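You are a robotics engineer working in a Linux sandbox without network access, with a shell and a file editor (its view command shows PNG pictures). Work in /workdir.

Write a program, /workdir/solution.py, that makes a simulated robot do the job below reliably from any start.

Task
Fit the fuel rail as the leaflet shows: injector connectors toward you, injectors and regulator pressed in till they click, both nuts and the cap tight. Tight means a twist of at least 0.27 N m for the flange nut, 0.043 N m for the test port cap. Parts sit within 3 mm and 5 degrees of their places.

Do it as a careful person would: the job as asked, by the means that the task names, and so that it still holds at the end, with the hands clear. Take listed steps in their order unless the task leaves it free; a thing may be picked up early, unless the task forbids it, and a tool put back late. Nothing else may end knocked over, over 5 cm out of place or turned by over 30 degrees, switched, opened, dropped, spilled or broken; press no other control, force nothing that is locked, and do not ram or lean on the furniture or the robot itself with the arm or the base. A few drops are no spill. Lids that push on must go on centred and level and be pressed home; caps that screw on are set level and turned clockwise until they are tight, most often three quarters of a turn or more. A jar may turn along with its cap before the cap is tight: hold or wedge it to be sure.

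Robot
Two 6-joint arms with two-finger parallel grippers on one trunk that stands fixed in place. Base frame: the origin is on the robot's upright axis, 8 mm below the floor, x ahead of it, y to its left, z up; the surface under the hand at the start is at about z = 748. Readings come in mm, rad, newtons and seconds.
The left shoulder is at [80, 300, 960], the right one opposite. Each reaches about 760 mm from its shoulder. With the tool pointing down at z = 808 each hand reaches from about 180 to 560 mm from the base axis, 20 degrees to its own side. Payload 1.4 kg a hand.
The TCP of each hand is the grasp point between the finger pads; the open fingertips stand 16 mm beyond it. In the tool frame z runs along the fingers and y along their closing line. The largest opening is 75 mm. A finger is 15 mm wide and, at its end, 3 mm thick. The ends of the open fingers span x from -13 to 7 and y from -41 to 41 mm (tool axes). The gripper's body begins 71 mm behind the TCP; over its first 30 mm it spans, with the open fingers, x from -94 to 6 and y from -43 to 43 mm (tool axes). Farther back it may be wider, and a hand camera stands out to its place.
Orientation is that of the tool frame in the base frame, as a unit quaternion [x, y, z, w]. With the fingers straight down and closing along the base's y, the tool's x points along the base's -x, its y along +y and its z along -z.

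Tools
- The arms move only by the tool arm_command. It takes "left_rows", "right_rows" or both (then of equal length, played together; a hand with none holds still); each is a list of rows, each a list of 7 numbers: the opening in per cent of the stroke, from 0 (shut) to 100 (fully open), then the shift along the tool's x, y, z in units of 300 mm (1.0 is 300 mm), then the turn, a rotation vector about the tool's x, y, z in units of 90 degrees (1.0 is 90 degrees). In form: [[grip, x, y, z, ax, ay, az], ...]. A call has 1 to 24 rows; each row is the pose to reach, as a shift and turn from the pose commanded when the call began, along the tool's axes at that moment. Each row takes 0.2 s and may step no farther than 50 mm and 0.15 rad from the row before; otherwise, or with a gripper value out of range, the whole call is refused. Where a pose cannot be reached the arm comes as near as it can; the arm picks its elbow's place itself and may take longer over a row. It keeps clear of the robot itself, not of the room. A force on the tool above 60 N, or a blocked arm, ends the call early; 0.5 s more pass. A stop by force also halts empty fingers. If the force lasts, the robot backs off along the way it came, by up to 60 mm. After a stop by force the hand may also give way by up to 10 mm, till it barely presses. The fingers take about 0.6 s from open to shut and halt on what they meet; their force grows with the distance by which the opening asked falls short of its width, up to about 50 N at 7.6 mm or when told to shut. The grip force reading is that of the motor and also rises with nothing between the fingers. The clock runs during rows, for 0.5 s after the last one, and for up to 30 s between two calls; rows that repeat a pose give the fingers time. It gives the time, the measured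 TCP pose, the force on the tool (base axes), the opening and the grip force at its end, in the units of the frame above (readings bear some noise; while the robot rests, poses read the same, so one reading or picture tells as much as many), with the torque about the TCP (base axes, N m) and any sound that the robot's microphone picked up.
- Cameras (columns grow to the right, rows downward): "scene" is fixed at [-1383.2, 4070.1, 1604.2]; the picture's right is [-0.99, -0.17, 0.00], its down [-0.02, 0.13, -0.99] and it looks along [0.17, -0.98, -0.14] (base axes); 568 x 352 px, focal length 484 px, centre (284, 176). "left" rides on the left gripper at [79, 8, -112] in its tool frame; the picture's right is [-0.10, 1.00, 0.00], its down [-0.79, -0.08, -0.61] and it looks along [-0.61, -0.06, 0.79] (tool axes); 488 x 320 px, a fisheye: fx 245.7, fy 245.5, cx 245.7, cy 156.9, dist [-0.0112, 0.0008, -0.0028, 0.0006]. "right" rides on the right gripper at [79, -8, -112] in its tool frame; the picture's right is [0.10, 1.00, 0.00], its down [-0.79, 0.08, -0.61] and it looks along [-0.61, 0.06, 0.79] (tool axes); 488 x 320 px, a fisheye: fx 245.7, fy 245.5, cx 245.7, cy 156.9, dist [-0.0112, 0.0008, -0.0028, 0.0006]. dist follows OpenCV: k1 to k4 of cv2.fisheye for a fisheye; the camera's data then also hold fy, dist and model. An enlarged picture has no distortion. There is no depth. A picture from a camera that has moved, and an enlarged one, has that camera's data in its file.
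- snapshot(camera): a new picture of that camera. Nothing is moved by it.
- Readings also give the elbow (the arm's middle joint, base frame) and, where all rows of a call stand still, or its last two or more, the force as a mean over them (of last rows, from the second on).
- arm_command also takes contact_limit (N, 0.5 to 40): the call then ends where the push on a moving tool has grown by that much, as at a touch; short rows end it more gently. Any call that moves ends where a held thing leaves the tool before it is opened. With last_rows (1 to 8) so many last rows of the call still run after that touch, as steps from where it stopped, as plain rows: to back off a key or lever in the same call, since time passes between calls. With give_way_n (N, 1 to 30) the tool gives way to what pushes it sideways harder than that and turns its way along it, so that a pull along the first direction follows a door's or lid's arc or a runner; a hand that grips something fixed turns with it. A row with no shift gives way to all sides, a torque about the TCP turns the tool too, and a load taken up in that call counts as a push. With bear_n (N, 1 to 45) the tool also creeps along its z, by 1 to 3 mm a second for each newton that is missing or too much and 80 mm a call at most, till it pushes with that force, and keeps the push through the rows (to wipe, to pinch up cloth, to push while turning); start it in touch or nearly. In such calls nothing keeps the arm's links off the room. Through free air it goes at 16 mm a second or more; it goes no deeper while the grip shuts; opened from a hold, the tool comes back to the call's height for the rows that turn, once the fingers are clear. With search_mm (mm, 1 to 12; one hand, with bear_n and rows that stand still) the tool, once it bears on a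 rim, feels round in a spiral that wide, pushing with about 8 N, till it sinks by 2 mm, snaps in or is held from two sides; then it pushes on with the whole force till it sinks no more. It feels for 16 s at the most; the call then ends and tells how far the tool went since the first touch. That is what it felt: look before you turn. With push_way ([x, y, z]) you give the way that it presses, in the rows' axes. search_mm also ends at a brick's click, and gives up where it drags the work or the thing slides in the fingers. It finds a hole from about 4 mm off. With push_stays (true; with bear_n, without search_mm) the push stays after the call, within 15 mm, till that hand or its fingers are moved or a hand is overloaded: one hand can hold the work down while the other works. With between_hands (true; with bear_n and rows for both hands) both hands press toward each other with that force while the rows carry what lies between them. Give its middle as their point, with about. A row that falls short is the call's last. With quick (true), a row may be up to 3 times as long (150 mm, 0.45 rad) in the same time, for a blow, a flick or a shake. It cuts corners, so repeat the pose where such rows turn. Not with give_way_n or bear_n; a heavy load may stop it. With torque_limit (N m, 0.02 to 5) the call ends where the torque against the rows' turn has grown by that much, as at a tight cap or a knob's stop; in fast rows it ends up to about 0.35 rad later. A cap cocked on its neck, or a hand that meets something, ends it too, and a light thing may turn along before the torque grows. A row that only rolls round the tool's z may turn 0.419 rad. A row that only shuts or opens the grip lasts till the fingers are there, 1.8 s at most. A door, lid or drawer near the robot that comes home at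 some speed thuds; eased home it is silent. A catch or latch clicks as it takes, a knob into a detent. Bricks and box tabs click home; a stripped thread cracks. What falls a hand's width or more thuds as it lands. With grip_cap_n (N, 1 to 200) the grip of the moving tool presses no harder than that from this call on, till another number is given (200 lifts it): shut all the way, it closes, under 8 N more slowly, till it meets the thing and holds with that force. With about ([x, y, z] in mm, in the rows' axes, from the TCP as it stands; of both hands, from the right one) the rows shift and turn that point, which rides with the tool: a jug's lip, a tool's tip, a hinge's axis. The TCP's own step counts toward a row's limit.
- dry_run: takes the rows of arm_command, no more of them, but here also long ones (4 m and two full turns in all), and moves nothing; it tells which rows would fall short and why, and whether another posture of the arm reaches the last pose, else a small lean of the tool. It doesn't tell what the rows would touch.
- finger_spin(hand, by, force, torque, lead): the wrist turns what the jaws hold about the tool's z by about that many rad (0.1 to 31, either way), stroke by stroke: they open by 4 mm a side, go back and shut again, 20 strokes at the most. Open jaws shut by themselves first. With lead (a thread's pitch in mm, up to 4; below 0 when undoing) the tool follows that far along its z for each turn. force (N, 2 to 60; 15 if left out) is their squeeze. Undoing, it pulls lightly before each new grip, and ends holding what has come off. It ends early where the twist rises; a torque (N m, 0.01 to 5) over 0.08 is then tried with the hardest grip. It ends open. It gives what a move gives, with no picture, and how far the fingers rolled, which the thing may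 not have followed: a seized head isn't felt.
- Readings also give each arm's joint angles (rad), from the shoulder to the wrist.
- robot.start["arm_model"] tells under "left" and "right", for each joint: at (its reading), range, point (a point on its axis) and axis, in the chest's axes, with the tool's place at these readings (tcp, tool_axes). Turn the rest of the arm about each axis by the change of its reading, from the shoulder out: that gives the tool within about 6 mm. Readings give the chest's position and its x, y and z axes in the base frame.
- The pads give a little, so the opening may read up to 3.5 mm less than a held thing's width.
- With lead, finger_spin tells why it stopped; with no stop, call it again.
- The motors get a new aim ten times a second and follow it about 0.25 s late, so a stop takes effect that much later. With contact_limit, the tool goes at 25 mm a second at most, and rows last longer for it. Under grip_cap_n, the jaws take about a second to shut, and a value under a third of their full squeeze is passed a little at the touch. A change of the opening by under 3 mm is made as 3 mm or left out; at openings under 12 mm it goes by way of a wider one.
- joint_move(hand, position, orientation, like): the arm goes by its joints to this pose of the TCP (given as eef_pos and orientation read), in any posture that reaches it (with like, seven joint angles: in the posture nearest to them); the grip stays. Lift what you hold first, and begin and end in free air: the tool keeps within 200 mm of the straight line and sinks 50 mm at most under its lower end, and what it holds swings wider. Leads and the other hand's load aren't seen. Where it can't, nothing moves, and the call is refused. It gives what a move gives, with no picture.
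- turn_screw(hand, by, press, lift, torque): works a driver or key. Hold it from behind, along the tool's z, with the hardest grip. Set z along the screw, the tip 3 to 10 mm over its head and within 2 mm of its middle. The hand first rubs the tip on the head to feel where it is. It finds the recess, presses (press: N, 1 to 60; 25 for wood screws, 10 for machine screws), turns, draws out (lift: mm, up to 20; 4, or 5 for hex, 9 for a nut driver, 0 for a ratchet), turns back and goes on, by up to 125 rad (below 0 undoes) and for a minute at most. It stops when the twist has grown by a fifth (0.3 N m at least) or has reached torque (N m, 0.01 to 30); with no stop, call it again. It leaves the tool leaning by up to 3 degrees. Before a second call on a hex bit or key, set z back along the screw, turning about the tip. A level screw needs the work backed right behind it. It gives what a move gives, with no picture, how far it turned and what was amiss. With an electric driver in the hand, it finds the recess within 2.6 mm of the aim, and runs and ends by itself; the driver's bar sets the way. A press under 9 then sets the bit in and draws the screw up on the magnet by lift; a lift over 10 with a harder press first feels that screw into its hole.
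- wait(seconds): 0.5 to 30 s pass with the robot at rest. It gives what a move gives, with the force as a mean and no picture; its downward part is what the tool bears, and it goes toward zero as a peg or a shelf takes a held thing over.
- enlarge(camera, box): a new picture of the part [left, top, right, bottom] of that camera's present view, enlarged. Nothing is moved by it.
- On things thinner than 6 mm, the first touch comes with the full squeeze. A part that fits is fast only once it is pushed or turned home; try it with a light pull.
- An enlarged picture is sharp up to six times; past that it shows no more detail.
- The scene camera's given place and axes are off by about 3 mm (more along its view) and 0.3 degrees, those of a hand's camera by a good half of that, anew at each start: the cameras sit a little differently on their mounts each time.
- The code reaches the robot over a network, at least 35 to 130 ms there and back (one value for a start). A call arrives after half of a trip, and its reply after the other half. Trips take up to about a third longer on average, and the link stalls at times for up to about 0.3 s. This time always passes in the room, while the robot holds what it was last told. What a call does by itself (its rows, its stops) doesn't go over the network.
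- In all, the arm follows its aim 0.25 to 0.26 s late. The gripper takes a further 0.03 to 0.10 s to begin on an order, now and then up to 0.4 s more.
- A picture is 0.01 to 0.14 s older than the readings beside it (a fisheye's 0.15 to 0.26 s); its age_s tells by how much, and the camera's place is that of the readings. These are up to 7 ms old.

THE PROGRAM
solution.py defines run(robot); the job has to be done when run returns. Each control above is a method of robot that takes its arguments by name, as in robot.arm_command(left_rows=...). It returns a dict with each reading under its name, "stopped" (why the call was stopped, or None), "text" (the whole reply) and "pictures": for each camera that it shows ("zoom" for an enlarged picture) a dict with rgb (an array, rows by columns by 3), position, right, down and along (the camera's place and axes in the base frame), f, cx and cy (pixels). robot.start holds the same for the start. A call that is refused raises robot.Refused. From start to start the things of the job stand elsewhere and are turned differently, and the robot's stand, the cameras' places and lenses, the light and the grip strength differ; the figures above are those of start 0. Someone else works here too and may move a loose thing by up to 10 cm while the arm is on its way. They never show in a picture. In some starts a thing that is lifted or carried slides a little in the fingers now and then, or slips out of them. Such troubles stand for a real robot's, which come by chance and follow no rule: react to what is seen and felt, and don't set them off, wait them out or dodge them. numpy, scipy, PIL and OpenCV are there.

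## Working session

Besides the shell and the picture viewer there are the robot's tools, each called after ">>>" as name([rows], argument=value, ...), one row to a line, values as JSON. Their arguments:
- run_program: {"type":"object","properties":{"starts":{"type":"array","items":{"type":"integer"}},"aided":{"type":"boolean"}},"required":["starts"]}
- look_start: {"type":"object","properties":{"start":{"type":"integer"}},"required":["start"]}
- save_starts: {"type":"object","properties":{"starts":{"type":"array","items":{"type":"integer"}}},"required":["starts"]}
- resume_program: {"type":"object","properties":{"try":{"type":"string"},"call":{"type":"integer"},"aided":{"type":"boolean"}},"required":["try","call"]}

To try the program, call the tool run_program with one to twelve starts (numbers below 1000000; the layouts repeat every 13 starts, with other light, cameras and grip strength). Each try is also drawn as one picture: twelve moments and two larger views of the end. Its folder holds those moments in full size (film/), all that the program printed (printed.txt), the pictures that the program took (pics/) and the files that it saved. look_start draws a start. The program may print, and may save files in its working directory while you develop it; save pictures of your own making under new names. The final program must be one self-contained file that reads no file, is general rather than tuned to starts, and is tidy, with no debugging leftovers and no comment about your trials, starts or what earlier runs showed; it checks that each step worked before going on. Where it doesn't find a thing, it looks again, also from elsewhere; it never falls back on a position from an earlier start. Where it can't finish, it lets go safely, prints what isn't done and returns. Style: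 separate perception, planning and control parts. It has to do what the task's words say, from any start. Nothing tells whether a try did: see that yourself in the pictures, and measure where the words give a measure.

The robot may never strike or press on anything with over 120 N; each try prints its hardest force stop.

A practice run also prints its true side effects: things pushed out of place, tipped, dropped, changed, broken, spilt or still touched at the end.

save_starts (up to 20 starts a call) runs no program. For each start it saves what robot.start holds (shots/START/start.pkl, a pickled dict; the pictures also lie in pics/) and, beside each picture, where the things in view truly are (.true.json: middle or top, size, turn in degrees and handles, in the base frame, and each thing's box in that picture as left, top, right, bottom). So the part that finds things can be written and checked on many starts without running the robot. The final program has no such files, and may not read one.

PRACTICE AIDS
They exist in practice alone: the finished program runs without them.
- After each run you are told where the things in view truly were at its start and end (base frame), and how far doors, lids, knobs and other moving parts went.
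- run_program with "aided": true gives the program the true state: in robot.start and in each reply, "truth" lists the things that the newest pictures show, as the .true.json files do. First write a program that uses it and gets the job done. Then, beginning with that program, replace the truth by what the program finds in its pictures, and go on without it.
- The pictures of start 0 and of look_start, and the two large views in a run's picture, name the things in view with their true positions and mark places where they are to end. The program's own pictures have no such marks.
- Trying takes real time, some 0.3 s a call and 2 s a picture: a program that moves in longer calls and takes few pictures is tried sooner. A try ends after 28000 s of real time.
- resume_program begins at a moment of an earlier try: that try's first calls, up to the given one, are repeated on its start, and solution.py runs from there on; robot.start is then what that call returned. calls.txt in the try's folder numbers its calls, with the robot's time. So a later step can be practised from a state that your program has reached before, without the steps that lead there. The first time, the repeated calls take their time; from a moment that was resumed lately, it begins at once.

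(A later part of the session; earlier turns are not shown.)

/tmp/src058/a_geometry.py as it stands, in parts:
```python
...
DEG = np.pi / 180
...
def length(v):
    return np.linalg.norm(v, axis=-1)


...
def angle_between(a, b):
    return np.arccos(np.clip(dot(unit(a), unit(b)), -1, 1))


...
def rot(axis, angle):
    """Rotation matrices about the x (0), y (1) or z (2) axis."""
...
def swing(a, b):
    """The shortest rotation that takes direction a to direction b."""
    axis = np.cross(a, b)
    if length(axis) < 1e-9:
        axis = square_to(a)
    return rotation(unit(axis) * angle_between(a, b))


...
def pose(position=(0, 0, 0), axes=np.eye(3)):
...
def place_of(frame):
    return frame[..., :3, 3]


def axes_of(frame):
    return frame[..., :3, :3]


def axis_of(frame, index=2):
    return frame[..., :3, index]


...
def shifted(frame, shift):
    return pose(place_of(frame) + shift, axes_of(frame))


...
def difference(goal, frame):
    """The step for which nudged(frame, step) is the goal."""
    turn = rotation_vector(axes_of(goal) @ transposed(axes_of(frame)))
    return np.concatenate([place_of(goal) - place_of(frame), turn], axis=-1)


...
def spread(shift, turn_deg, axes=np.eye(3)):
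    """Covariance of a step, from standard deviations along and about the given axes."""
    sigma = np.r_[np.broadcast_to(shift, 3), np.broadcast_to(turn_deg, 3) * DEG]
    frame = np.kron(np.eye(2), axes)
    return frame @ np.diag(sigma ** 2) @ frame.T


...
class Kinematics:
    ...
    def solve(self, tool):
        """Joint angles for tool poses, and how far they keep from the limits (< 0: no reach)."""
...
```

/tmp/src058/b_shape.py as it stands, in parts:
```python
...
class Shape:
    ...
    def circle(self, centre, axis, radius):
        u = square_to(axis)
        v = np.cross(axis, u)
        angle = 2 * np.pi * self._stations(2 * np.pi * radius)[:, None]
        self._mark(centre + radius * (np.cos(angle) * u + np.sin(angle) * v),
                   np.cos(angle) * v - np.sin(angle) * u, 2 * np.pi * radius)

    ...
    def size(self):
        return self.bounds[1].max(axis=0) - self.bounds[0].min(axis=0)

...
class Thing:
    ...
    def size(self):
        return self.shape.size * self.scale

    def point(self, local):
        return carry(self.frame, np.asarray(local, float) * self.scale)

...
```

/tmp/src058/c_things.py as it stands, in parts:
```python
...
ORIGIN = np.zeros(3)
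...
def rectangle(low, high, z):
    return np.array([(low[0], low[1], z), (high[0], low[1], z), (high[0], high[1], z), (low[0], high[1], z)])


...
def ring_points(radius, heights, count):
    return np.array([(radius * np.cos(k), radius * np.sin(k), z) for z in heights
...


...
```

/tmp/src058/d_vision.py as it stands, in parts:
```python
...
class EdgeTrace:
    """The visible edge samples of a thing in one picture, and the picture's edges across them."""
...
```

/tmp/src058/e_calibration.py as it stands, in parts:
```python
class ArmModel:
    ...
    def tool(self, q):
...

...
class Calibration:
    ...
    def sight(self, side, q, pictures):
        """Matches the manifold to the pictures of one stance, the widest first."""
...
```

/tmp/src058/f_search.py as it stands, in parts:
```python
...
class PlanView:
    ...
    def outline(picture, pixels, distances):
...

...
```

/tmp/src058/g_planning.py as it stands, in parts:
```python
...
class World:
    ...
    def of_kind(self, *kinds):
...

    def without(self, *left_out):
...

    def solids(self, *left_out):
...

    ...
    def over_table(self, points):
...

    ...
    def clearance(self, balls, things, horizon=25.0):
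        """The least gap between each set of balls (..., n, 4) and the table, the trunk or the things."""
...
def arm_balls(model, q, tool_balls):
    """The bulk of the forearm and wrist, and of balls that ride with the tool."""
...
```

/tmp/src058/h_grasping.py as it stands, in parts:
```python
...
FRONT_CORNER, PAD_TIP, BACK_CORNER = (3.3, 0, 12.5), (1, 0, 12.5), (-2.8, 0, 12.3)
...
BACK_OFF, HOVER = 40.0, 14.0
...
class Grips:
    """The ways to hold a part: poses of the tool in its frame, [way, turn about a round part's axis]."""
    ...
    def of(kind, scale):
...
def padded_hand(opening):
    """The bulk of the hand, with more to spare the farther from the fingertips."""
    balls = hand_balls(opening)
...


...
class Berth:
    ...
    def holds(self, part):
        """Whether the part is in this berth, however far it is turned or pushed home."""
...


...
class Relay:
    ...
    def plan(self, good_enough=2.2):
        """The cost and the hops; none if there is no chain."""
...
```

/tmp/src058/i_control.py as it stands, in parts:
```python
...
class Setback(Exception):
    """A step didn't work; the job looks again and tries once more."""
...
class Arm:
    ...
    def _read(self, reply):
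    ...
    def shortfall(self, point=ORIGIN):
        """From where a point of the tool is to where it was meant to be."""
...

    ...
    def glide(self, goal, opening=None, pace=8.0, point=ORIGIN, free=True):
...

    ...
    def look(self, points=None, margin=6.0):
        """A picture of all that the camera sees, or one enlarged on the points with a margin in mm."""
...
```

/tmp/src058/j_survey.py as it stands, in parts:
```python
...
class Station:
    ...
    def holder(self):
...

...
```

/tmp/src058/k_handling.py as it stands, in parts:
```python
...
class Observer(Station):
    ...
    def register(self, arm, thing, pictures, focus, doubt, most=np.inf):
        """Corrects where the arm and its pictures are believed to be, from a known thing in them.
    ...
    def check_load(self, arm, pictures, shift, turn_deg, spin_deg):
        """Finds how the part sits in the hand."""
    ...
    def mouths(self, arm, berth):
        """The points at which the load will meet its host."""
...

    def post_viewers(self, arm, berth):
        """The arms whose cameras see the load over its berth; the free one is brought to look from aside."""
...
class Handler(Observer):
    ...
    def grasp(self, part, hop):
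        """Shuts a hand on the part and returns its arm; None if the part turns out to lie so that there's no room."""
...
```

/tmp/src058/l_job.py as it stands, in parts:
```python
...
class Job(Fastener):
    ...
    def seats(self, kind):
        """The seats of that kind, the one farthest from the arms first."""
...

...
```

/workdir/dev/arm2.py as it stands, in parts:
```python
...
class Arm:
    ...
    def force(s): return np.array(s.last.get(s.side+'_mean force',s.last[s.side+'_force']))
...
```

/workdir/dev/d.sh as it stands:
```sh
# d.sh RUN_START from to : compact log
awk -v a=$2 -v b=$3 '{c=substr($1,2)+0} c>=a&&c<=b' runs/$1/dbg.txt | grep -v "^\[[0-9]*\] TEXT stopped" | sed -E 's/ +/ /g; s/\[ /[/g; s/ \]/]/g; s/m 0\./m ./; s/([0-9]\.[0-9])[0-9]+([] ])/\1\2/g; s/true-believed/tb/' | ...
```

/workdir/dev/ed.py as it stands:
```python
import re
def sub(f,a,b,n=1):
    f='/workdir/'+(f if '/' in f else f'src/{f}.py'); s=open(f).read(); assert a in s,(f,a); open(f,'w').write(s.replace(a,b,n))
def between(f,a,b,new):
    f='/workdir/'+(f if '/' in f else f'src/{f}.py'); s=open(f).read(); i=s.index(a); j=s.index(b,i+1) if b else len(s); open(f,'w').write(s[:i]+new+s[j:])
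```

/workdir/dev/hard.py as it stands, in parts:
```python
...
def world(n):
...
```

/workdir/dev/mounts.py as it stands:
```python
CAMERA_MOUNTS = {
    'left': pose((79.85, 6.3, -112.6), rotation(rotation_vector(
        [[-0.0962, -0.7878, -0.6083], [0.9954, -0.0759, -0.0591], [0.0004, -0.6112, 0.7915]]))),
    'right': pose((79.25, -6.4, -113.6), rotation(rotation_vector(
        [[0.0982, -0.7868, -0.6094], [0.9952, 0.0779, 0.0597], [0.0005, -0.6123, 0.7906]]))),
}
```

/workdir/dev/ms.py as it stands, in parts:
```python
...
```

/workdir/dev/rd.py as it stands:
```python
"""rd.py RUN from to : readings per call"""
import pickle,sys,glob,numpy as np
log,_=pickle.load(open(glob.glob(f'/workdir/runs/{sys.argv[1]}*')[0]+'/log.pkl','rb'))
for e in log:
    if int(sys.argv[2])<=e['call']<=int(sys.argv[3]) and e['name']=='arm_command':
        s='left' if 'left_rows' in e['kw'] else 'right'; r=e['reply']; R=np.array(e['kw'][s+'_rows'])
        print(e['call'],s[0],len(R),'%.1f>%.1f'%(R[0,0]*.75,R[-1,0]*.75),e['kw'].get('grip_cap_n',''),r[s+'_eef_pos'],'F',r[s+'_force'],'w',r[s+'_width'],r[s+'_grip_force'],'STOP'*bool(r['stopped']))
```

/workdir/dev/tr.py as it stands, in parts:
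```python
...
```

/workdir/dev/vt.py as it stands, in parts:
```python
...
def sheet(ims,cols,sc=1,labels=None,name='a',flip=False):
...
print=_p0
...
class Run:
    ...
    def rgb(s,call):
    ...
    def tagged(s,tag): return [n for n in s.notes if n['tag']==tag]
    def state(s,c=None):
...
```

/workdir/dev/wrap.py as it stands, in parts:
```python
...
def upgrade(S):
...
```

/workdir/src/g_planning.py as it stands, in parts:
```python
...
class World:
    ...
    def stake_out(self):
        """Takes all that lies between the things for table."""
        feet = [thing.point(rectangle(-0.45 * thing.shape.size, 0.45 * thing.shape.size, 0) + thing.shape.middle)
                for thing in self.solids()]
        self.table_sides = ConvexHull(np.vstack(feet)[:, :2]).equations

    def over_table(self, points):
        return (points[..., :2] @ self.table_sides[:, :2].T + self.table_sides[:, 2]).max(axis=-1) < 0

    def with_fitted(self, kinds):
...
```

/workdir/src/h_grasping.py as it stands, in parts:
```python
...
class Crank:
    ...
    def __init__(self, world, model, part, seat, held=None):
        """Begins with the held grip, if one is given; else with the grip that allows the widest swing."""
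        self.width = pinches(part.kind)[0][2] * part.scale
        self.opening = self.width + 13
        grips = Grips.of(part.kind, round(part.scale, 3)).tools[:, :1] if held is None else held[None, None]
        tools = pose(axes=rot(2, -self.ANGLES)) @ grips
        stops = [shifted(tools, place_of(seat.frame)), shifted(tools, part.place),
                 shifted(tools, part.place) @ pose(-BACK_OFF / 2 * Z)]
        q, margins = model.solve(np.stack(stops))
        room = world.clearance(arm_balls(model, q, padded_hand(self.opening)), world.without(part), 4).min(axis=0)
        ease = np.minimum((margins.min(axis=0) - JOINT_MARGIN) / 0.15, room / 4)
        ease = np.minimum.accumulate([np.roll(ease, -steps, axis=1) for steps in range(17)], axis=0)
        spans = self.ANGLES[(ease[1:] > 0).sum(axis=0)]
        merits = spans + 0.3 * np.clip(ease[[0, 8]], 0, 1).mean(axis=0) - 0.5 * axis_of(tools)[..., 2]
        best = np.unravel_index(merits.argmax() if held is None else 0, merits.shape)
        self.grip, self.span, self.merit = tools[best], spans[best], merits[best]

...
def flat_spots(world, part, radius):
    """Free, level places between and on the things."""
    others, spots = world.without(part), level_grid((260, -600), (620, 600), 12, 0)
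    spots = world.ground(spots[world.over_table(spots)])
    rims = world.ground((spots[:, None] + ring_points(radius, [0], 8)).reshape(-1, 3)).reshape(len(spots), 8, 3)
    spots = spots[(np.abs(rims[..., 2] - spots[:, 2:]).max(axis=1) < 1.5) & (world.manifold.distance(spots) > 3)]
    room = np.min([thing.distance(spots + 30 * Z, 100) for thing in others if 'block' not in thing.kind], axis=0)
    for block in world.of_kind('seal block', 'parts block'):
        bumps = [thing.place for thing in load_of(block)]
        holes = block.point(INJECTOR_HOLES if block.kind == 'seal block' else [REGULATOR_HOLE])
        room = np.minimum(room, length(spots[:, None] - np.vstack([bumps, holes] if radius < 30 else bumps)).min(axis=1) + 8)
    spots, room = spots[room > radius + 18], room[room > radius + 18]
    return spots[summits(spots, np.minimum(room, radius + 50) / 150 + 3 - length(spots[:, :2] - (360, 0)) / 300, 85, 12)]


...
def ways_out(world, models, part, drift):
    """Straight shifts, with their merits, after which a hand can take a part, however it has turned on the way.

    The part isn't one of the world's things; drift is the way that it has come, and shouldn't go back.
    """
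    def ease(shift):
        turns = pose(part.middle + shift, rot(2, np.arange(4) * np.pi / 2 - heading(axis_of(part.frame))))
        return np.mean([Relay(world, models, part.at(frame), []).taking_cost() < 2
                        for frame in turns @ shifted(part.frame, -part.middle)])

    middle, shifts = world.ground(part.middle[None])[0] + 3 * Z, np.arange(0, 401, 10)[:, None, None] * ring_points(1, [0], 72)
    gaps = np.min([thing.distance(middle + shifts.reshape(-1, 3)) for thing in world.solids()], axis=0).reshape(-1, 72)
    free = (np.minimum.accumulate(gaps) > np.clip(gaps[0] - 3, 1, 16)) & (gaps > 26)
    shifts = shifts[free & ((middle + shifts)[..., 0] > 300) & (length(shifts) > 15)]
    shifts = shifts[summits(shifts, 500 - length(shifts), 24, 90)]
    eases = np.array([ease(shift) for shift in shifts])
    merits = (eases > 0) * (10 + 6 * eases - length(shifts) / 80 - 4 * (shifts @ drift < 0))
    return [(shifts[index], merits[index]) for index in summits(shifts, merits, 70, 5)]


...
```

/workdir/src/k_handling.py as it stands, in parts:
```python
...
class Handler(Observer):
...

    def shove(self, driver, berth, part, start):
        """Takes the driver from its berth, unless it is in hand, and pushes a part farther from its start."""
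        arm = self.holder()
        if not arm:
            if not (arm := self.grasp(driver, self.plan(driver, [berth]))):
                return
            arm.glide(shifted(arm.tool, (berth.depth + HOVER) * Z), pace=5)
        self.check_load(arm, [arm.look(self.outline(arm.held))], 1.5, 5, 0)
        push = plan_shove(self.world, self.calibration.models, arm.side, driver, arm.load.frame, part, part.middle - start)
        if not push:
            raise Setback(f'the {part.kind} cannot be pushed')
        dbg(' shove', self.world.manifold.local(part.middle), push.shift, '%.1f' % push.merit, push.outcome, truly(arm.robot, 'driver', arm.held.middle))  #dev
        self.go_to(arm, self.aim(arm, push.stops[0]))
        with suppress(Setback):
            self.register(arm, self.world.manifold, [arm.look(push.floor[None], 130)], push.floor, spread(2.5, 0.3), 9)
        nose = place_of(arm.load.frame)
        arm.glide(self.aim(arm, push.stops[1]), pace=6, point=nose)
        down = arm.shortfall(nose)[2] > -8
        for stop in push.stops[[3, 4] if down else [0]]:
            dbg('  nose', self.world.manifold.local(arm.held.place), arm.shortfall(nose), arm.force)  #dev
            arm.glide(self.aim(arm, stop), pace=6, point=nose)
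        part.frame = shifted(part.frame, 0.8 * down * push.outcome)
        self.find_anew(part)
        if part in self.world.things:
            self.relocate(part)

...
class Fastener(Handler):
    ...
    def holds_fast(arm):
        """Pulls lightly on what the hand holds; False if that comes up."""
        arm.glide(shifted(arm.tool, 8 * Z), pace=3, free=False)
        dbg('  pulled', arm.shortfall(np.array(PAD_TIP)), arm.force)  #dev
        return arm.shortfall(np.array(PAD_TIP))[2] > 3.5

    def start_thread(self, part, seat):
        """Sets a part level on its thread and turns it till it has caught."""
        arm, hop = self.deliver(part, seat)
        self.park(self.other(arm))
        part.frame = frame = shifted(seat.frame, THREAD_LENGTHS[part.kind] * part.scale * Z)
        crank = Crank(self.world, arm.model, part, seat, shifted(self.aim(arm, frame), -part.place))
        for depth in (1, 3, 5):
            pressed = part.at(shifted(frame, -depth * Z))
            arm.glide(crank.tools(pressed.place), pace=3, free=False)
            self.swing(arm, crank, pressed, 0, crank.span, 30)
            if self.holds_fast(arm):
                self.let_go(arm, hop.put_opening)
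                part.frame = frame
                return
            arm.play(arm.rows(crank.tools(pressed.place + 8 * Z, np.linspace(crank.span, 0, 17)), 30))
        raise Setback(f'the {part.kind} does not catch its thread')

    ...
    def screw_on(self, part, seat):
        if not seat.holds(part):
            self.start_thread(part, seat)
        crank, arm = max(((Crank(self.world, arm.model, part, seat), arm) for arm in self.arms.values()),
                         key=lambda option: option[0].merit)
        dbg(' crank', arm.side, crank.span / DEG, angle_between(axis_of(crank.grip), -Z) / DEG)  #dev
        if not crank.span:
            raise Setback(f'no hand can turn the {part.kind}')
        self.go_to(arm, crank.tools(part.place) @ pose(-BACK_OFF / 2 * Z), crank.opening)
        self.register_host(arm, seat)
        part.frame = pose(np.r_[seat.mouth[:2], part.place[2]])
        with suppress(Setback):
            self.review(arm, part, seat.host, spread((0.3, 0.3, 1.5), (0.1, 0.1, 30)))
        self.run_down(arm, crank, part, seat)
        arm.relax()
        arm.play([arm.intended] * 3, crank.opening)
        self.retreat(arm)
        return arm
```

```bash
cd /workdir; cat > /tmp/t1.py <<'EOF'
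exec(open('/workdir/dev/vt.py').read())
R=Run('058_start98'); S=R.state(714); upgrade(S); W=S.world
L={e['call']:e for e in R.log}
a=S.arms['right']; a._read(L[734]['reply']); print(a.q, a.model.solve(a.tool)[1])
seat=min(S.seats('nut'),key=lambda s:length(s.mouth-place_of(a.tool)))
part=W.of_kind('nut')[0]; part.frame=shifted(seat.frame,8.8*part.scale*Z)
g=Grips.of('nut',round(part.scale,3)).tools.reshape(-1,4,4); i=length(difference(g,pose(axes=axes_of(a.tool)))[:,3:]).argmin()
held=pose(axes=axes_of(a.tool)@axes_of(g[i]).T)@g[i]
tools=pose(axes=rot(2,-np.arange(-6,12)*7.5*DEG))@held
stops=[shifted(tools, place_of(seat.frame)), shifted(tools, part.place), shifted(tools, part.place) @ pose(-BACK_OFF / 2 * Z)]
q,m=a.model.solve(np.stack(stops)); print(m); print(W.clearance(arm_balls(a.model,q,padded_hand(26)),W.without(part),9).round(0)); print(angle_between(axis_of(a.tool),-Z)/DEG)
EOF
python3 /tmp/t1.py; bash dev/d.sh 058_start98 714 716 | grep plan
```

```text
[ 0.51  0.94 -0.61  0.45  0.5  -0.43] 0.29182036489734514
[[-0.82 -0.57 -0.33 -0.11  0.08  0.24  0.37  0.47  0.54  0.58  0.6   0.58  0.54  0.47  0.36  0.23  0.07 -0.12]
 [-0.84 -0.59 -0.35 -0.13  0.06  0.22  0.35  0.45  0.52  0.56  0.58  0.56  0.52  0.45  0.34  0.21  0.05 -0.14]
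 [-0.88 -0.61 -0.35 -0.11  0.1   0.28  0.43  0.54  0.63  0.68  0.69  0.67  0.62  0.54  0.42  0.28  0.09 -0.12]]
[[-29. -25. -20. -17. -18. -14.   0.   4.   3.   3.   3.   3.   3.   3.   3.   3.   3.   2.]
 [-28. -22. -16. -11. -10.  -7.   5.   9.   9.   9.   9.   9.   9.   9.   9.   9.   9.   2.]
 [-20. -12.  -5.   1.   2.   7.   9.   9.   9.   9.   9.   9.   9.   9.   9.   9.   9.   9.]]
51.402387734689306
[714] plan nut 1.9 R(49/0>50/0)
```

```bash
cd /workdir; bash dev/d.sh 058_start92 1053 1068 | cut -c1-140; bash dev/d.sh 058_start92 1339 1362 | cut -c1-120;  bash dev/d.sh 058_start92 1362 2280 | grep -E "sight|lowered" | awk 'NR%12==1 || /lowered/' | cut -c1-100; grep -n "DRIVER" src/c_things.py | head; sed -n '/^def driver_shape/,/^def /p;/^def stand_shape/,/^def /p' src/c_things.py
```

```text
[1053] inspect cap [405.3 -144.9 787.8] right merit 0.6 match 0.6 shown 1.0 147
[1053] snatch left -8.3 w14 16.0
[1053] snatch right -10.4 w14 14.0
[1053] plan cap inf 
[1053] SETBACK there is no way to bring the cap to its place
[1055] wider 0.3 0.75
[1055] see cap m .75 n 41 [-12.8 -3.5 -2.9] [-0.3 0.2 -0.0]
[1056] see manifold m .69 n 548 [0.2 1.4 -0.1] [0.0 -0.1 -0.0]
[1056] plan driver 1.2 R(30/0>30/0)
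[1059] see driver m .69 n 262 [-2.8 5.1 2.3] [-1.4 0.1 0.3]
[1059] room 9.0 0.4 [2.8 -5.1 -2.3]
[1061] see driver m .71 n 298 [-0.7 0.4 -0.8] [-0.3 -0.0 -0.1]
[1064] at grip [-1.2 1.4 -0.6] [-4.5 4.3 0.5]
[1065] gripped 25.1 25.8 [-0.5 0.5 -1.3] [-5.5 5.6 -0.0]
[1067] see held driver m .73 n 352 [-0.0 -0.1 0.9] [0.9 0.7 0.1]
[1067] way [-30.6 25.7 0.] 15.5 5.6 5.7
[1067] shove [-32.7 105.8 55.0] [-30.6 25.7 0.] 5.6 [-35.3 38.1 0.] driver tb [-5.7 5.6 -4.3] yaw -74 tilt 1
[1339] see held driver m .69 n 351 [-0.0 -0.0 0.0] [-0.0 -0.0 -0.0]
[1339] SETBACK the cap cannot be pushed
[1340] plan driver 1.1 R(33/0>31/0)
[1343] see stand m .72 n 171 [4.8 0.7 -1.6] [0.0 0.0 0.1]
[1343] no view left there is no view of that place
[1344] at 6 [-1.0 1.3 6.0] [0.1 -0.0 -0.2] [-6. 5.5 0.7]
[1345] see stand m .75 n 181 [-0.2 0.3 -0.4] [0.0 0.0 0.0]
[1345] see held driver m .66 n 344 [-0.0 -0.1 -0.1] [0.1 -0.0 -0.1]
[1345] sight [-0.7 1.0 6.4] driver tb [-1.9 -2.2 -8.6] yaw -74 tilt 3
[1346] at -3.5 [-0.2 -4.8 4.1] [-1.0 0.0 0.0] [2. -1.2 12.5]
[1348] see stand m .72 n 169 [-1.5 -0.9 0.4] [-0.0 0.0 0.0]
[1348] see held driver m .68 n 340 [0.0 -0.3 -0.1] [0.1 0.0 0.0]
[1348] sight [1.6 -4.4 9.6] driver tb [-1.2 -2.2 -8.7] yaw -74 tilt 1
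[1349] at 4 [0.5 -0.6 5.5] [-0.2 0.0 -0.1] [2.2 -1.4 4.]
[1350] at -3.5 [0.0 -1.2 4.1] [-0.4 -0.1 0.1] [3.5 -1.5 10.8]
[1352] see stand m .75 n 168 [-0.4 -0.0 -0.1] [-0.0 0.0 0.0]
[1352] see held driver m .67 n 343 [0.1 -0.3 -0.1] [0.1 0.0 -0.2]
[1352] sight [0.3 -2.3 11.2] driver tb [-1.8 -1.8 -8.4] yaw -74 tilt 2
[1353] at 4 [1.8 -0.0 5.1] [-0.0 -0.1 0.0] [-6.6 6.4 2.9]
[1354] at -3.5 [2.5 -4.3 3.1] [-0.9 -0.3 0.1] [-4.9 7.6 8.1]
[1356] see stand m .78 n 171 [-0.5 -0.0 -0.1] [-0.0 0.0 0.0]
[1356] see held driver m .67 n 340 [0.1 -0.5 -0.1] [0.2 0.0 -0.1]
[1356] sight [3.2 -5.2 8.9] driver tb [-1.6 -1.3 -8.1] yaw -73 tilt 1
[1357] at 4 [3.1 -2.4 7.5] [-0.6 -0.5 0.1] [-5.4 7.4 -1.7]
[1358] at -3.5 [1.7 -1.8 2.5] [-0.7 -0.5 0.1] [-3.5 5.3 8.9]
[1360] see stand m .74 n 178 [-0.5 0.2 -0.0] [-0.0 0.0 0.0]
[1360] see held driver m .67 n 340 [0.2 -0.5 -0.1] [0.2 0.1 -0.1]
[1360] sight [-0.7 0.3 6.2] driver tb [-1.9 -2.0 -8.4] yaw -73 tilt 2
[1361] at -3.5 [0.9 -3.5 2.4] [-0.6 -0.1 0.2] [-1.5 4.3 10.4]
[1363] sight [-0.7 -1.8 6.3] driver tb [-2.2 -0.8 -7.5] yaw -73 tilt 1
[1413] sight [-0.8 -0.0 9.7] driver tb [-2.0 -0.1 -6.9] yaw -73 tilt 1
[1463] sight [-1.5 -4.6 8.2] driver tb [-1.9 -0.6 -7.4] yaw -73 tilt 1
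[1516] sight [2.4 -3.8 10.7] driver tb [-2.5 -0.4 -6.8] yaw -74 tilt 1
[1544] lowered [-3.2 4.6 1.7] [-6.9 8.8 7.3]
[1578] lowered [-1.7 1.6 -0.3] [-3.2 2.6 5.5]
[1612] sight [3.2 -1.9 6.5] driver tb [-0.6 3.2 -4.7] yaw -74 tilt 1
[1640] lowered [-1.7 1.2 0.2] [0.8 -2.6 8.6]
[1693] sight [1.7 1.1 7.8] driver tb [1.2 3.1 -8.0] yaw -74 tilt 1
[1744] sight [6.6 -3.3 9.1] driver tb [0.7 2.9 -7.3] yaw -74 tilt 1
[1795] sight [0.3 1.6 7.8] driver tb [1.3 2.9 -7.] yaw -74 tilt 1
[1840] lowered [-2.7 0.3 0.1] [1.8 -4.6 7.7]
[1869] sight [0.5 -0.2 6.2] driver tb [-2.2 0.6 -6.4] yaw -74 tilt 1
[1917] sight [0.2 -1.2 8.8] driver tb [-1.5 -0.8 -7.0] yaw -74 tilt 1
[1964] sight [1.1 -2.6 10.7] driver tb [-1.5 -1. -6.9] yaw -73 tilt 0
[2012] sight [3.0 -2.6 9.1] driver tb [-1.5 -0.5 -7.3] yaw -74 tilt 1
[2060] sight [0.9 -2.0 10.8] driver tb [-2.2 -0.4 -6.9] yaw -73 tilt 1
[2113] sight [-0.5 0.0 5.3] driver tb [-1.5 -0.2 -6.5] yaw -73 tilt 1
[2161] sight [2.7 -3.5 11.7] driver tb [-1.7 -1.9 -7.9] yaw -74 tilt 1
[2211] sight [0.2 -1.3 10.2] driver tb [-1.8 -1.7 -7.4] yaw -73 tilt 1
[2260] sight [0.5 -1.4 8.6] driver tb [-1.5 -1.4 -7.8] yaw -74 tilt 1
17:DRIVER_DEPTH, DRIVER_NOSE = 27.8, 10.3
206:    shape.lathe(ORIGIN, Z, [(0, 0, ''), (DRIVER_NOSE, 0.4, 'o|'), (DRIVER_NOSE, 24, 'o|'), (4.4, 31.3, '|'), (4.4, 59.2, ''),
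212:    for radius, low, high in ((DRIVER_NOSE, 0, 28), (4.4, 28, 60), (13.5, 60, 139.2)):
def driver_shape():
    """The nut driver; the flats of its handle face as those of a nut."""
    shape = Shape()
    shape.lathe(ORIGIN, Z, [(0, 0, ''), (DRIVER_NOSE, 0.4, 'o|'), (DRIVER_NOSE, 24, 'o|'), (4.4, 31.3, '|'), (4.4, 59.2, ''),
                            (8.8, 59.2, 'o|'), (14, 66.8, ''), (14, 132.5, '|'), (8.8, 139.2, 'o'), (0, 139.2, '')])
    corners = ring_points(15.3, [0], 6)
    shape.hull(np.vstack([corners + 68.6 * Z, corners + 131 * Z]))
    for corner in corners:
        shape.line(corner + 68.6 * Z, corner + 131 * Z)
    for radius, low, high in ((DRIVER_NOSE, 0, 28), (4.4, 28, 60), (13.5, 60, 139.2)):
        shape.rod(ORIGIN, Z, radius, low, high)
    return shape


def leaflet_shape():
```

```bash
cd /workdir; python3 - <<'EOF'
import pickle
log,_=pickle.load(open('/workdir/runs/058_start92/log.pkl','rb'))
print([e['call'] for e in log if 1339<=e['call']<=1356 and e['name']=='enlarge'])
EOF
```

```text
[1339, 1343, 1345, 1348, 1352, 1356]
```

```bash
cd /workdir; cat > /tmp/e3.py <<'EOF'
exec(open('/workdir/dev/ed.py').read())
sub('k_handling', "        return arm.shortfall(np.array(PAD_TIP))[2] > 3.5\n", "        return arm.shortfall(np.array(PAD_TIP))[2] - 0.2 * arm.force[2] > 2.3\n")
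sub('k_handling', '''        for depth in (1, 3, 5):
''', '''        span = max(crank.span, 30 * DEG)
        for depth in (1, 3, 5):
''')
sub('k_handling', "self.swing(arm, crank, pressed, 0, crank.span, 30)", "self.swing(arm, crank, pressed, 0, span, 30)")
sub('k_handling', "pressed.place + 8 * Z, np.linspace(crank.span, 0, 17)", "pressed.place + 8 * Z, np.linspace(span, 0, 17)")
sub('k_handling', "        if not seat.holds(part):\n            self.start_thread", "        if self.holder() or not seat.holds(part):\n            self.start_thread")
sub('h_grasping', '''        stops = [shifted(tools, place_of(seat.frame)), shifted(tools, part.place),
                 shifted(tools, part.place) @ pose(-BACK_OFF / 2 * Z)]
''', '''        stops = [shifted(tools, part.place), shifted(tools, part.place) @ pose(-BACK_OFF / 2 * Z)]
        stops += [shifted(tools, place_of(seat.frame))] * (held is None)
''')
between('k_handling', '    def shove(', "        self.check_load(arm, [arm.look(self.outline(arm.held))], 1.5, 5, 0)", '''    def draw(self, part, berth):
        """Draws a part out of its berth, and sets the berth to where the cameras then take the part to have stood."""
        if arm := self.grasp(part, self.plan(part, [berth])):
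            start = arm.tool
            arm.glide(shifted(start, (berth.depth - 6) * Z), pace=5, free=False)
            in_mouth, rise = arm.q, place_of(arm.tool - start)[2]
            arm.glide(shifted(start, (berth.depth + 8) * Z), pace=5)
            arm.model.local = ORIGIN
            self.sight(arm, berth, self.post_viewers(arm, berth))
            berth.frame = shifted(arm.model.tool(in_mouth) @ arm.load.frame, -rise * Z)
        return arm

    def shove(self, driver, berth, part, start):
        """Takes the driver from its berth, unless it is in hand, and pushes a part farther from its start."""
        if not (arm := self.holder() or self.draw(driver, berth)):
            return
''')
sub('g_planning', '''        feet = [thing.point(rectangle(-0.45 * thing.shape.size, 0.45 * thing.shape.size, 0) + thing.shape.middle)
                for thing in self.solids()]
''', '''        feet = [thing.point(rectangle(-0.45 * thing.shape.size, 0.45 * thing.shape.size, 0) + thing.shape.middle)
                if thing.size.max() > 100 else thing.middle for thing in self.solids()]
''')
sub('g_planning', '''    def over_table(self, points):
        return (points[..., :2] @ self.table_sides[:, :2].T + self.table_sides[:, 2]).max(axis=-1) < 0
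''', '''    def over_table(self, points, margin=0.0):
        return (points[..., :2] @ self.table_sides[:, :2].T + self.table_sides[:, 2]).max(axis=-1) < -margin
''')
sub('h_grasping', "spots[world.over_table(spots)]", "spots[world.over_table(spots, 25)]")
sub('h_grasping', "((middle + shifts)[..., 0] > 300)", "(world.over_table(middle + shifts, 30) | ((middle + shifts)[..., 0] > 400))")
EOF
python3 /tmp/e3.py; bash dev/d.sh 058_start96 134 184 | grep -vE "see +(manifold|rail)|room|at grip" | cut -c1-110 | head -32;  bash dev/d.sh 058_start98 137 192 | grep -vE "see +(manifold|rail)|room|at grip" | cut -c1-110 | tail -n +9 | head -30
```

```text
[134] CHECKPOINT 134 surveyed cpu 136
[134] FETCH regulator [48.5 -256.8 19.8]
[134] plan regulator 3.1 Rw40@2,25(48/23>29/0)
[137] see regulator m .85 n 383 [-0.1 -0.7 -5.9] [-0.0 -0.1 -0.1]
[139] see regulator m .88 n 319 [-0.0 0.2 -0.1] [-0. 0.0 -0.0]
[141] gripped 32.2 34.5 [-2.6 -0.7 -3.2] [-6.3 -0.9 4.0]
[143] see held regulator m .88 n 279 [1.7 -0.4 -0.4] [-0.2 -0.1 -0.6]
[146] see parts block m .68 n 230 [-1.0 1.9 -3.5] [0.0 0.0 0.0]
[149] wider 0.6 0.68
[149] see parts block m .60 n 339 [-0.4 -1.4 -0.6] [-0.0 -0.2 -0.1]
[150] at 6 [-0.2 -0.0 5.4] [-0.0 0.0 -0.0] [-3.2 -1.4 2.3]
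[151] wider 0.4 0.55
[151] see parts block m .45 n 17 [-0. -0.0 -0.0] [-0. -0. 0.]
[152] wider 0.5 0.64
[152] see parts block m .57 n 276 [-0.0 -0.2 0.2] [-0.0 0.0 -0.0]
[152] wider 0.0 0.00
[152] see held regulator m .00 n 0 [-0. 0. 0.] [0. 0. 0.]
[152] in hand anew 0.17
[152] SETBACK the regulator is not in the hand as it was taken
[153] FETCH regulator [48.5 -256.8 19.8]
[153] plan regulator 2.2 Rw40@-1,26(48/23>29/0)
[157] see parts block m .69 n 231 [-1.2 2.1 -3.5] [0.0 0.0 -0.0]
[160] wider 0.6 0.67
[160] see parts block m .60 n 336 [-0.6 -1.2 -0.9] [-0.0 -0.2 -0.2]
[161] at 6 [-0.2 -0.0 6.0] [-0.0 -0.0 -0.0] [-6.6 -1.2 1.2]
[162] wider 0.6 0.64
[162] see parts block m .63 n 17 [-0. -0.0 -0.0] [-0. -0. 0.]
[163] wider 0.5 0.65
[163] see parts block m .56 n 277 [-0.0 -0.2 0.2] [-0.0 0.0 -0.]
[163] wider 0.0 0.00
[163] see held regulator m .00 n 0 [0. 0. 0.] [0. 0. 0.]
[163] in hand anew 0.18
[149] see held injector m .66 n 355 [0.9 0.0 0.4] [-0.1 -2.0 0.5]
[152] lowered [-1.2 -0.6 0.2] [2. 0.8 5.]
[154] FETCH regulator [150.8 -118.1 20.0]
[154] snatch right -1.5 w13 2.0
[154] plan regulator 2.0 Rw13@0,2(54/53>14/0)
[157] wider 0.6 0.41
[157] see regulator m .62 n 110 [-1.2 -2.1 -5.1] [-0.1 0.0 -0.3]
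[160] wider 0.3 0.35
[160] see regulator m .35 n 170 [-0.1 0.2 -0.1] [0.0 0.1 -0.2]
[160] SETBACK the regulator is not where it was
[164] wider 0.6 0.62
[164] see regulator m .60 n 219 [1.8 -1.6 -4.1] [-0.1 -0.4 0.4]
[165] FETCH regulator [150.2 -118.1 20.0]
[165] snatch right -2.3 w13 3.0
[165] plan regulator 2.0 Rw13@0,2(55/55>14/0)
[167] wider 0.6 0.37
[167] see regulator m .64 n 74 [-1.2 -2.2 -5.0] [0.1 0.3 -0.2]
[170] wider 0.2 0.24
[170] see regulator m .21 n 159 [0.4 0. 1.0] [1.4 1.7 -1.4]
[170] SETBACK the regulator is not where it was
[174] wider 0.6 0.67
[174] see regulator m .65 n 210 [1.6 -1.8 -5.2] [-0.1 -0.2 0.2]
[175] FETCH regulator [149.8 -118.2 20.0]
[175] snatch right -0.1 w13 2.0
[175] plan regulator 2.0 Rw13@0,0(55/54>14/0)
[177] wider 0.6 0.61
[177] see regulator m .62 n 77 [-1.6 -0.9 -4.6] [0.0 0.1 -0.2]
[180] wider 0.1 0.22
[180] see regulator m .18 n 155 [0.2 -0.0 0.4] [1.0 1.5 -1.0]
[180] SETBACK the regulator is not where it was
```

```bash
cd /workdir; python3 dev/ms.py 058_start98 3 0.6 157,160,164; cp pics/a.png pics/b.png; python3 dev/ms.py 058_start96 3 0.6 149,151,152; python3 -c "
from PIL import Image
a,b=Image.open('pics/a.png'),Image.open('pics/b.png'); c=Image.new('RGB',(max(a.width,b.width),a.height+b.height)); c.paste(a,(0,0)); c.paste(b,(0,a.height)); c.save('pics/a.png')"; python3 dev/tr.py 058_start98 150 200 regulator 680 -117 | uniq -f1; python3 dev/tr.py 058_start96 140 186 regulator 610 -400 | uniq -f1 | head; python3 dev/rd.py 058_start98 156 160
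```

```text
150 [679.0, -117.0, 758.0] 39.0 73 [726.0, 790.0]
197 [705.0, -171.0, 760.0] -105.0 52 [726.0, 793.0]
140 [617.0, -257.0, 748.0] -104.0 75 [721.0, 775.0]
141 [618.0, -258.0, 749.0] -106.0 75 [721.0, 777.0]
142 [618.0, -259.0, 769.0] -106.0 75 [742.0, 797.0]
143 [617.0, -259.0, 769.0] -106.0 75 [742.0, 797.0]
144 [609.0, -303.0, 844.0] -65.0 41 [810.0, 877.0]
145 [617.0, -313.0, 793.0] -15.0 1 [768.0, 819.0]
150 [616.0, -310.0, 781.0] -15.0 1 [756.0, 806.0]
153 [616.0, -310.0, 801.0] -15.0 1 [776.0, 826.0]
156 [617.0, -312.0, 792.0] -15.0 1 [767.0, 817.0]
159 [617.0, -313.0, 792.0] -15.0 1 [767.0, 817.0]
156 r 21 75.0>35.1  [671.3, -162.8, 786.4] F [0.5, 0.3, 1.6] w 34.9 0.1 
159 r 6 35.1>35.1  [672.8, -158.7, 776.6] F [-8.8, -1.1, 3.0] w 34.9 0.0 
```

View /workdir/pics/a.png

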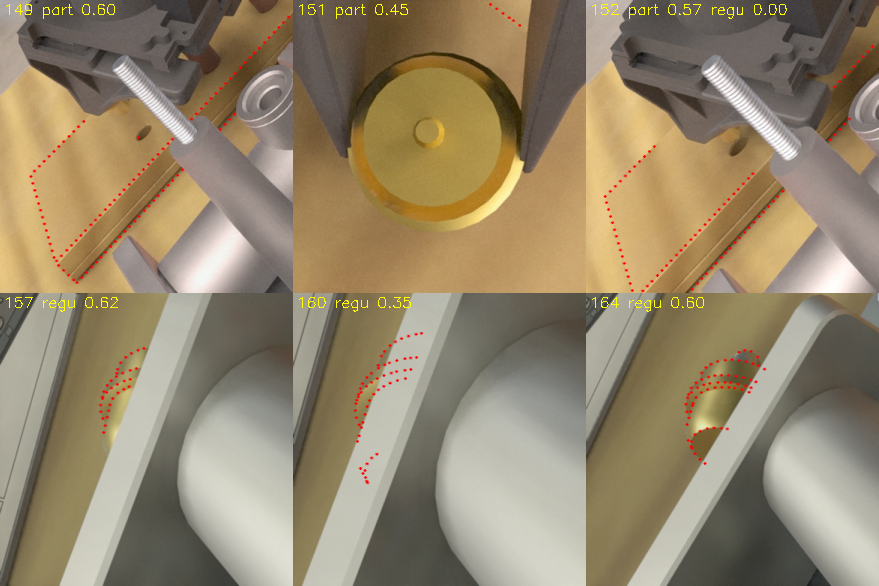

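```bash
cd /workdir; cat > /tmp/e4.py <<'EOF'
exec(open('/workdir/dev/ed.py').read())
between('k_handling', "        mouths, seen = self.mouths(arm, berth), []\n", "        squeezed = arm.load", '''        mouths, seen, registered = self.mouths(arm, berth), [], []
        scenes = [np.vstack([self.outline(arm.held), berth.mouth + ring_points(20, [-20, 0], 6)])]
        scenes += [mouth + ring_points(30, [-45, 5], 6) for mouth in mouths if len(mouths) > 1]
        for viewer in viewers:
            pictures = [viewer.look(scene, 4) for scene in scenes[:1 if viewer is arm else None]]
            with suppress(Setback):
                self.register(viewer, berth.host, pictures, berth.mouth, spread(0.6, 0.2), 3.5)
                registered.append(viewer)
            seen += pictures * (viewer is arm or viewer in registered)
        if not registered:
            raise Setback(f'the place of the {arm.load.part.kind} is not to be seen')
''')
EOF
python3 /tmp/e4.py; python3 dev/tr.py 058_start97 770 860 flange 480 -375 | uniq -f1 | head -8;  bash dev/d.sh 058_start97 770 860 | grep -E "plan|shove|grip|SETB" | cut -c1-110 | head; echo; python3 dev/tr.py 058_start91 950 985 flange 480 -300 | uniq -f1 | head -12; bash dev/d.sh 058_start91 945 990 | grep -E "plan|shove|grip|SETB|pull" | cut -c1-150 | head -8; echo; bash dev/d.sh 058_start93 186 342 | grep -E "gripped|SETB" | cut -c1-150; bash dev/d.sh 058_start97 125 294 | grep -E "missing"
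```

```text
770 [491.0, -375.0, 770.0] -100.0 0 [767.0, 774.0]
776 [435.0, -365.0, 770.0] -100.0 0 [767.0, 774.0]
797 [436.0, -366.0, 771.0] -102.0 2 [767.0, 775.0]
798 [436.0, -366.0, 795.0] -102.0 2 [791.0, 800.0]
799 [436.0, -366.0, 796.0] -102.0 2 [791.0, 800.0]
800 [455.0, -447.0, 751.0] 64.0 0 [748.0, 755.0]
[770] plan nut 1.7 R(39/0>40/0)
[775] at grip [-0.1 -0.5 -0.4] [0.5 -1.7 2.8]
[776] gripped 0.0 12.4 [0. 0. 0.] [-0.2 -0.0 0.4]
[776] SETBACK the nut is not between the fingers
[781] plan nut inf 
[781] SETBACK there is no way to bring the nut to its place
[791] plan nut 1.7 R(44/0>45/0)
[796] at grip [-0.4 0.2 0.1] [-3.4 0.8 3.5]
[797] gripped 11.5 12.4 [-1.7 0.5 -1.3] [-0.5 0.5 0.7]

950 [481.0, -368.0, 774.0] -87.0 0 [770.0, 779.0]
952 [480.0, -372.0, 774.0] -71.0 0 [770.0, 779.0]
953 [479.0, -372.0, 798.0] -71.0 0 [794.0, 803.0]
955 [578.0, -165.0, 932.0] -70.0 6 [926.0, 938.0]
956 [561.0, 35.0, 926.0] -72.0 2 [921.0, 930.0]
957 [561.0, 36.0, 925.0] -72.0 2 [920.0, 930.0]
958 [561.0, 35.0, 925.0] -72.0 2 [920.0, 929.0]
959 [561.0, 36.0, 925.0] -72.0 2 [920.0, 929.0]
960 [563.0, 37.0, 918.0] -73.0 1 [914.0, 923.0]
963 [567.0, 39.0, 911.0] -73.0 1 [907.0, 916.0]
964 [566.0, 40.0, 907.0] -72.0 0 [903.0, 912.0]
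966 [566.0, 40.0, 907.0] -71.0 0 [903.0, 912.0]
[945] plan nut 1.6 R(44/0>45/0)
[951] at grip [-0.1 0.5 0.6] [-0.7 0.2 2.3]
[952] gripped 13.8 14.0 [-0.7 0.1 -1.2] [-1.6 0.9 0.7]
[964] SETBACK the right arm was stopped: stopped in row 5 (right hand): the held thing left the tool; the commanded pose is now the measured one

[193] gripped 19.2 20.8 [0. 0. 0.] [3.5 0.7 1.6]
[194] SETBACK the left arm was stopped: stopped in row 4 (left hand): the held thing left the tool; the commanded pose is now the measured one
[205] gripped 18.6 20.8 [-0.1 -0.0 0.5] [0.3 -0.1 1.3]
[239] gripped 18.1 20.8 [-0.3 -0.1 -0.5] [-3.5 -1.0 0.6]
[274] gripped 19.4 20.8 [-0.1 -1.0 -0.8] [-2.3 -0.2 0.2]
[307] gripped 19.2 20.8 [-0.3 0.2 -0.1] [-1.7 -0.3 0.3]
[319] SETBACK the left arm was stopped: stopped in row 3 (left hand): the held thing left the tool; the commanded pose is now the measured one
[143] missing ['regulator'] 26
[190] missing ['regulator'] 36
[227] missing ['regulator'] 45
[293] missing [] 66
```

```bash
cd /workdir; bash dev/d.sh 058_start97 125 294 | grep -E "inspect reg|missing|round" | sed -E 's/inspect regulator //; s/ (merit|match|shown)//g' | cut -c1-70 | tr '\n' ';'; sed -n '/^def round_spots/,/^def /p' src/f_search.py
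```

```text
[127] [640.0 -155.8 752.9] left 0.7 0.7 1.0 398;[132] [640.0 -155.8 752.9] right 0.0 0.3 0.7 488;[134] [616.7 -285.2 759.4] right 0.0 0.4 0.9 322;[137] [616.7 -285.2 759.4] right 0.0 0.4 0.9 585;[141] [483.7 271.6 784.7] right 0.0 0.3 0.8 400;[143] [483.7 271.6 784.7] right 0.0 0.3 0.6 551;[143] missing ['regulator'] 26;[173] round [0.2 0.2 0.2 0.2 0.2 0.2 0.1 0.1 0.1];[176] [412.6 -281.5 768.3] right 0.0 0.4 1.0 403;[179] [412.6 -281.5 768.3] right 0.0 0.4 0.6 601;[181] [512.1 -292.9 773.6] right 0.3 0.3 1.0 375;[184] [512.1 -292.9 773.6] right 0.0 0.3 0.5 695;[187] [613.6 -282.3 763.6] right 0.0 0.3 0.9 325;[190] [613.6 -282.3 763.6] right 0.0 0.2 0.8 625;[190] missing ['regulator'] 36;[213] round [0.2 0.2 0.2 0.2 0.2 0.1 0.1 0.1 0.1];[215] [542.7 268.3 788.4] left 0.2 0.2 1.0 416;[217] [542.7 268.3 788.4] left 0.0 0.2 0.3 508;[219] [484.1 272.8 779.5] left 0.2 0.2 1.0 459;[222] [484.1 272.8 779.5] left 0.0 0.6 0.0 75;[224] [412.6 -281.5 768.3] left 0.3 0.3 1.0 461;[227] [412.6 -281.5 768.3] left 0.0 0.3 0.1 520;[227] missing ['regulator'] 45;[288] round [0.2 0.2 0.2 0.2 0.2 0.1 0.1 0.1 0.1];[290] [651.4 -148.8 761.6] right 0.8 0.8 1.0 402;[293] [651.4 -148.8 761.6] right 0.8 0.8 1.0 835;[293] missing [] 66;def round_spots(pictures, places, radius, colour, others, count):
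    """The places at which a ball of that colour shows best in all pictures."""
    angles = np.arange(16) * np.pi / 8
    ring = np.column_stack([np.cos(angles), np.sin(angles)])
    pattern = np.column_stack([np.cos(2 * angles), np.sin(2 * angles)]) / len(ring)

    def outline(picture, pixels, distances):
        rim = pixels[:, None] + (radius * picture.focal[0] / distances)[:, None, None] * ring
        tint = picture.sample(picture.tint(colour), (rim + pixels[:, None]) / 2).mean(axis=1)
        return tint * np.maximum(dot(picture.sample(picture.edge_field(1.5)[..., :2], rim), pattern), 0).sum(axis=1)

    places = places[np.all([thing.distance(places + 0.6 * radius * Z) > 0.7 * radius for thing in others], axis=0)]
    scores = seen_share(pictures, places, others, outline)
    dbg('round', scores[summits(places, scores, 1.5 * radius, count)])  #dev
    return places[summits(places, scores, 1.5 * radius, count)]


def attitudes(tilts_deg, turns, rolls=1):
```

```bash
cd /workdir; grep -n "^def overlay\|^def sheet" -A3 dev/vt.py | head -12; sed -n '/^def pose_part/,/^def /p;/^def settle/,/^def /p;/^def likeness/,/^def /p' src/f_search.py; cat > /tmp/t2.py <<'EOF'
exec(open('/workdir/dev/vt.py').read())
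R=Run('058_start97'); ims=[]; lab=[]
N=[n for n in R.tagged('inspect') if n['call'] in(127,132,293)]
true=N[-1]['thing']
for n in N[1:]:
    for p in n['pictures']:
        im=cv2.resize(R.rgb(p.call),None,fx=.5,fy=.5,interpolation=cv2.INTER_AREA)
        for u,v in EdgeTrace(p,true,n['others'],10).pixels: cv2.circle(im,(int(u/2),int(v/2)),1,(255,0,0),-1)
        ims.append(im); lab.append(str(p.call))
sheet(ims,4,1,lab,flip=True)
EOF
python3 /tmp/t2.py
```

```text
6:def sheet(ims,cols,sc=1,labels=None,name='a',flip=False):
7-    out=[]
8-    for k,im in enumerate(ims):
9-        im=im[...,::-1] if im.ndim==3 else np.dstack([im]*3)
--
19:def overlay(pic,things,others=(),sc=1.5,pitch=5,handmask=False):
20-    im=cv2.resize(pic.rgb,None,fx=sc,fy=sc,interpolation=cv2.INTER_CUBIC)
21-    for t in things:
22-        tr=EdgeTrace(pic,t,[o for o in (*things,*others) if o is not t],pitch)
def likeness(fit, pictures, others):
    """The match of a fit's edges, lessened where the pictures lack the thing's colour."""
    if fit.thing.kind not in COLOURS:
        return fit.match
    colour, points = COLOURS[fit.thing.kind]
    points = fit.thing.point(points)
    tints = np.concatenate([picture.sample(picture.tint(colour), picture.project(points))[picture.sees(points, others)]
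                            for picture in pictures])
    return fit.match * min(1, (tints.sum() + 1) / (0.7 * len(tints) + 1))


def settle(starts, pictures, others, merit=likeness):
def settle(starts, pictures, others, merit=likeness):
    """The best of the edge fits from several starts, with its merit."""
    per_mm = np.mean([picture.focal[0] / length(starts[0].place - picture.eye) for picture in pictures])
    others = [thing for thing in others if any(in_the_way(thing, picture.eye, starts[0].middle) for picture in pictures)]

    def ranked(things, blurs=(3, 2, 1.5, 1, 0.6, 0.4, 0.3)):
        fits = [fit_edges(thing, pictures, spread_at(spread(4, 12), thing.place - thing.middle), others,
                          np.maximum(per_mm * np.array(blurs), 0.8), slack=2.5) for thing in things]
        return sorted(((fit, merit(fit, pictures, others) * min(1, fit.count / 50)) for fit in fits), key=lambda pair: -pair[1])

    best = ranked([fit.thing for fit, _ in ranked(starts, (3, 2, 1.5))[:4]])[0][0].thing
    steps = np.random.default_rng(0).normal(size=(6, 6)) * [2, 2, 2, 0.15, 0.15, 0.15]
    return ranked([best] + [best.at(shifted(turned_about(best.frame, best.middle, rotation(step[3:])), step[:3]))
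                            for step in steps])[0]


def green_pixels(picture, spot, others):
def pose_part(kind, spot, pictures, scale, others):
    """The best fit of a part of that kind near the spot, with its merit."""
    if kind == 'injector':
        return pose_injector(spot, pictures, scale, others)
    return pose_round(kind, spot, pictures, scale, others)


def measure(thing, pictures, focus, doubt, others, restarts=0, trust=0.1):
```

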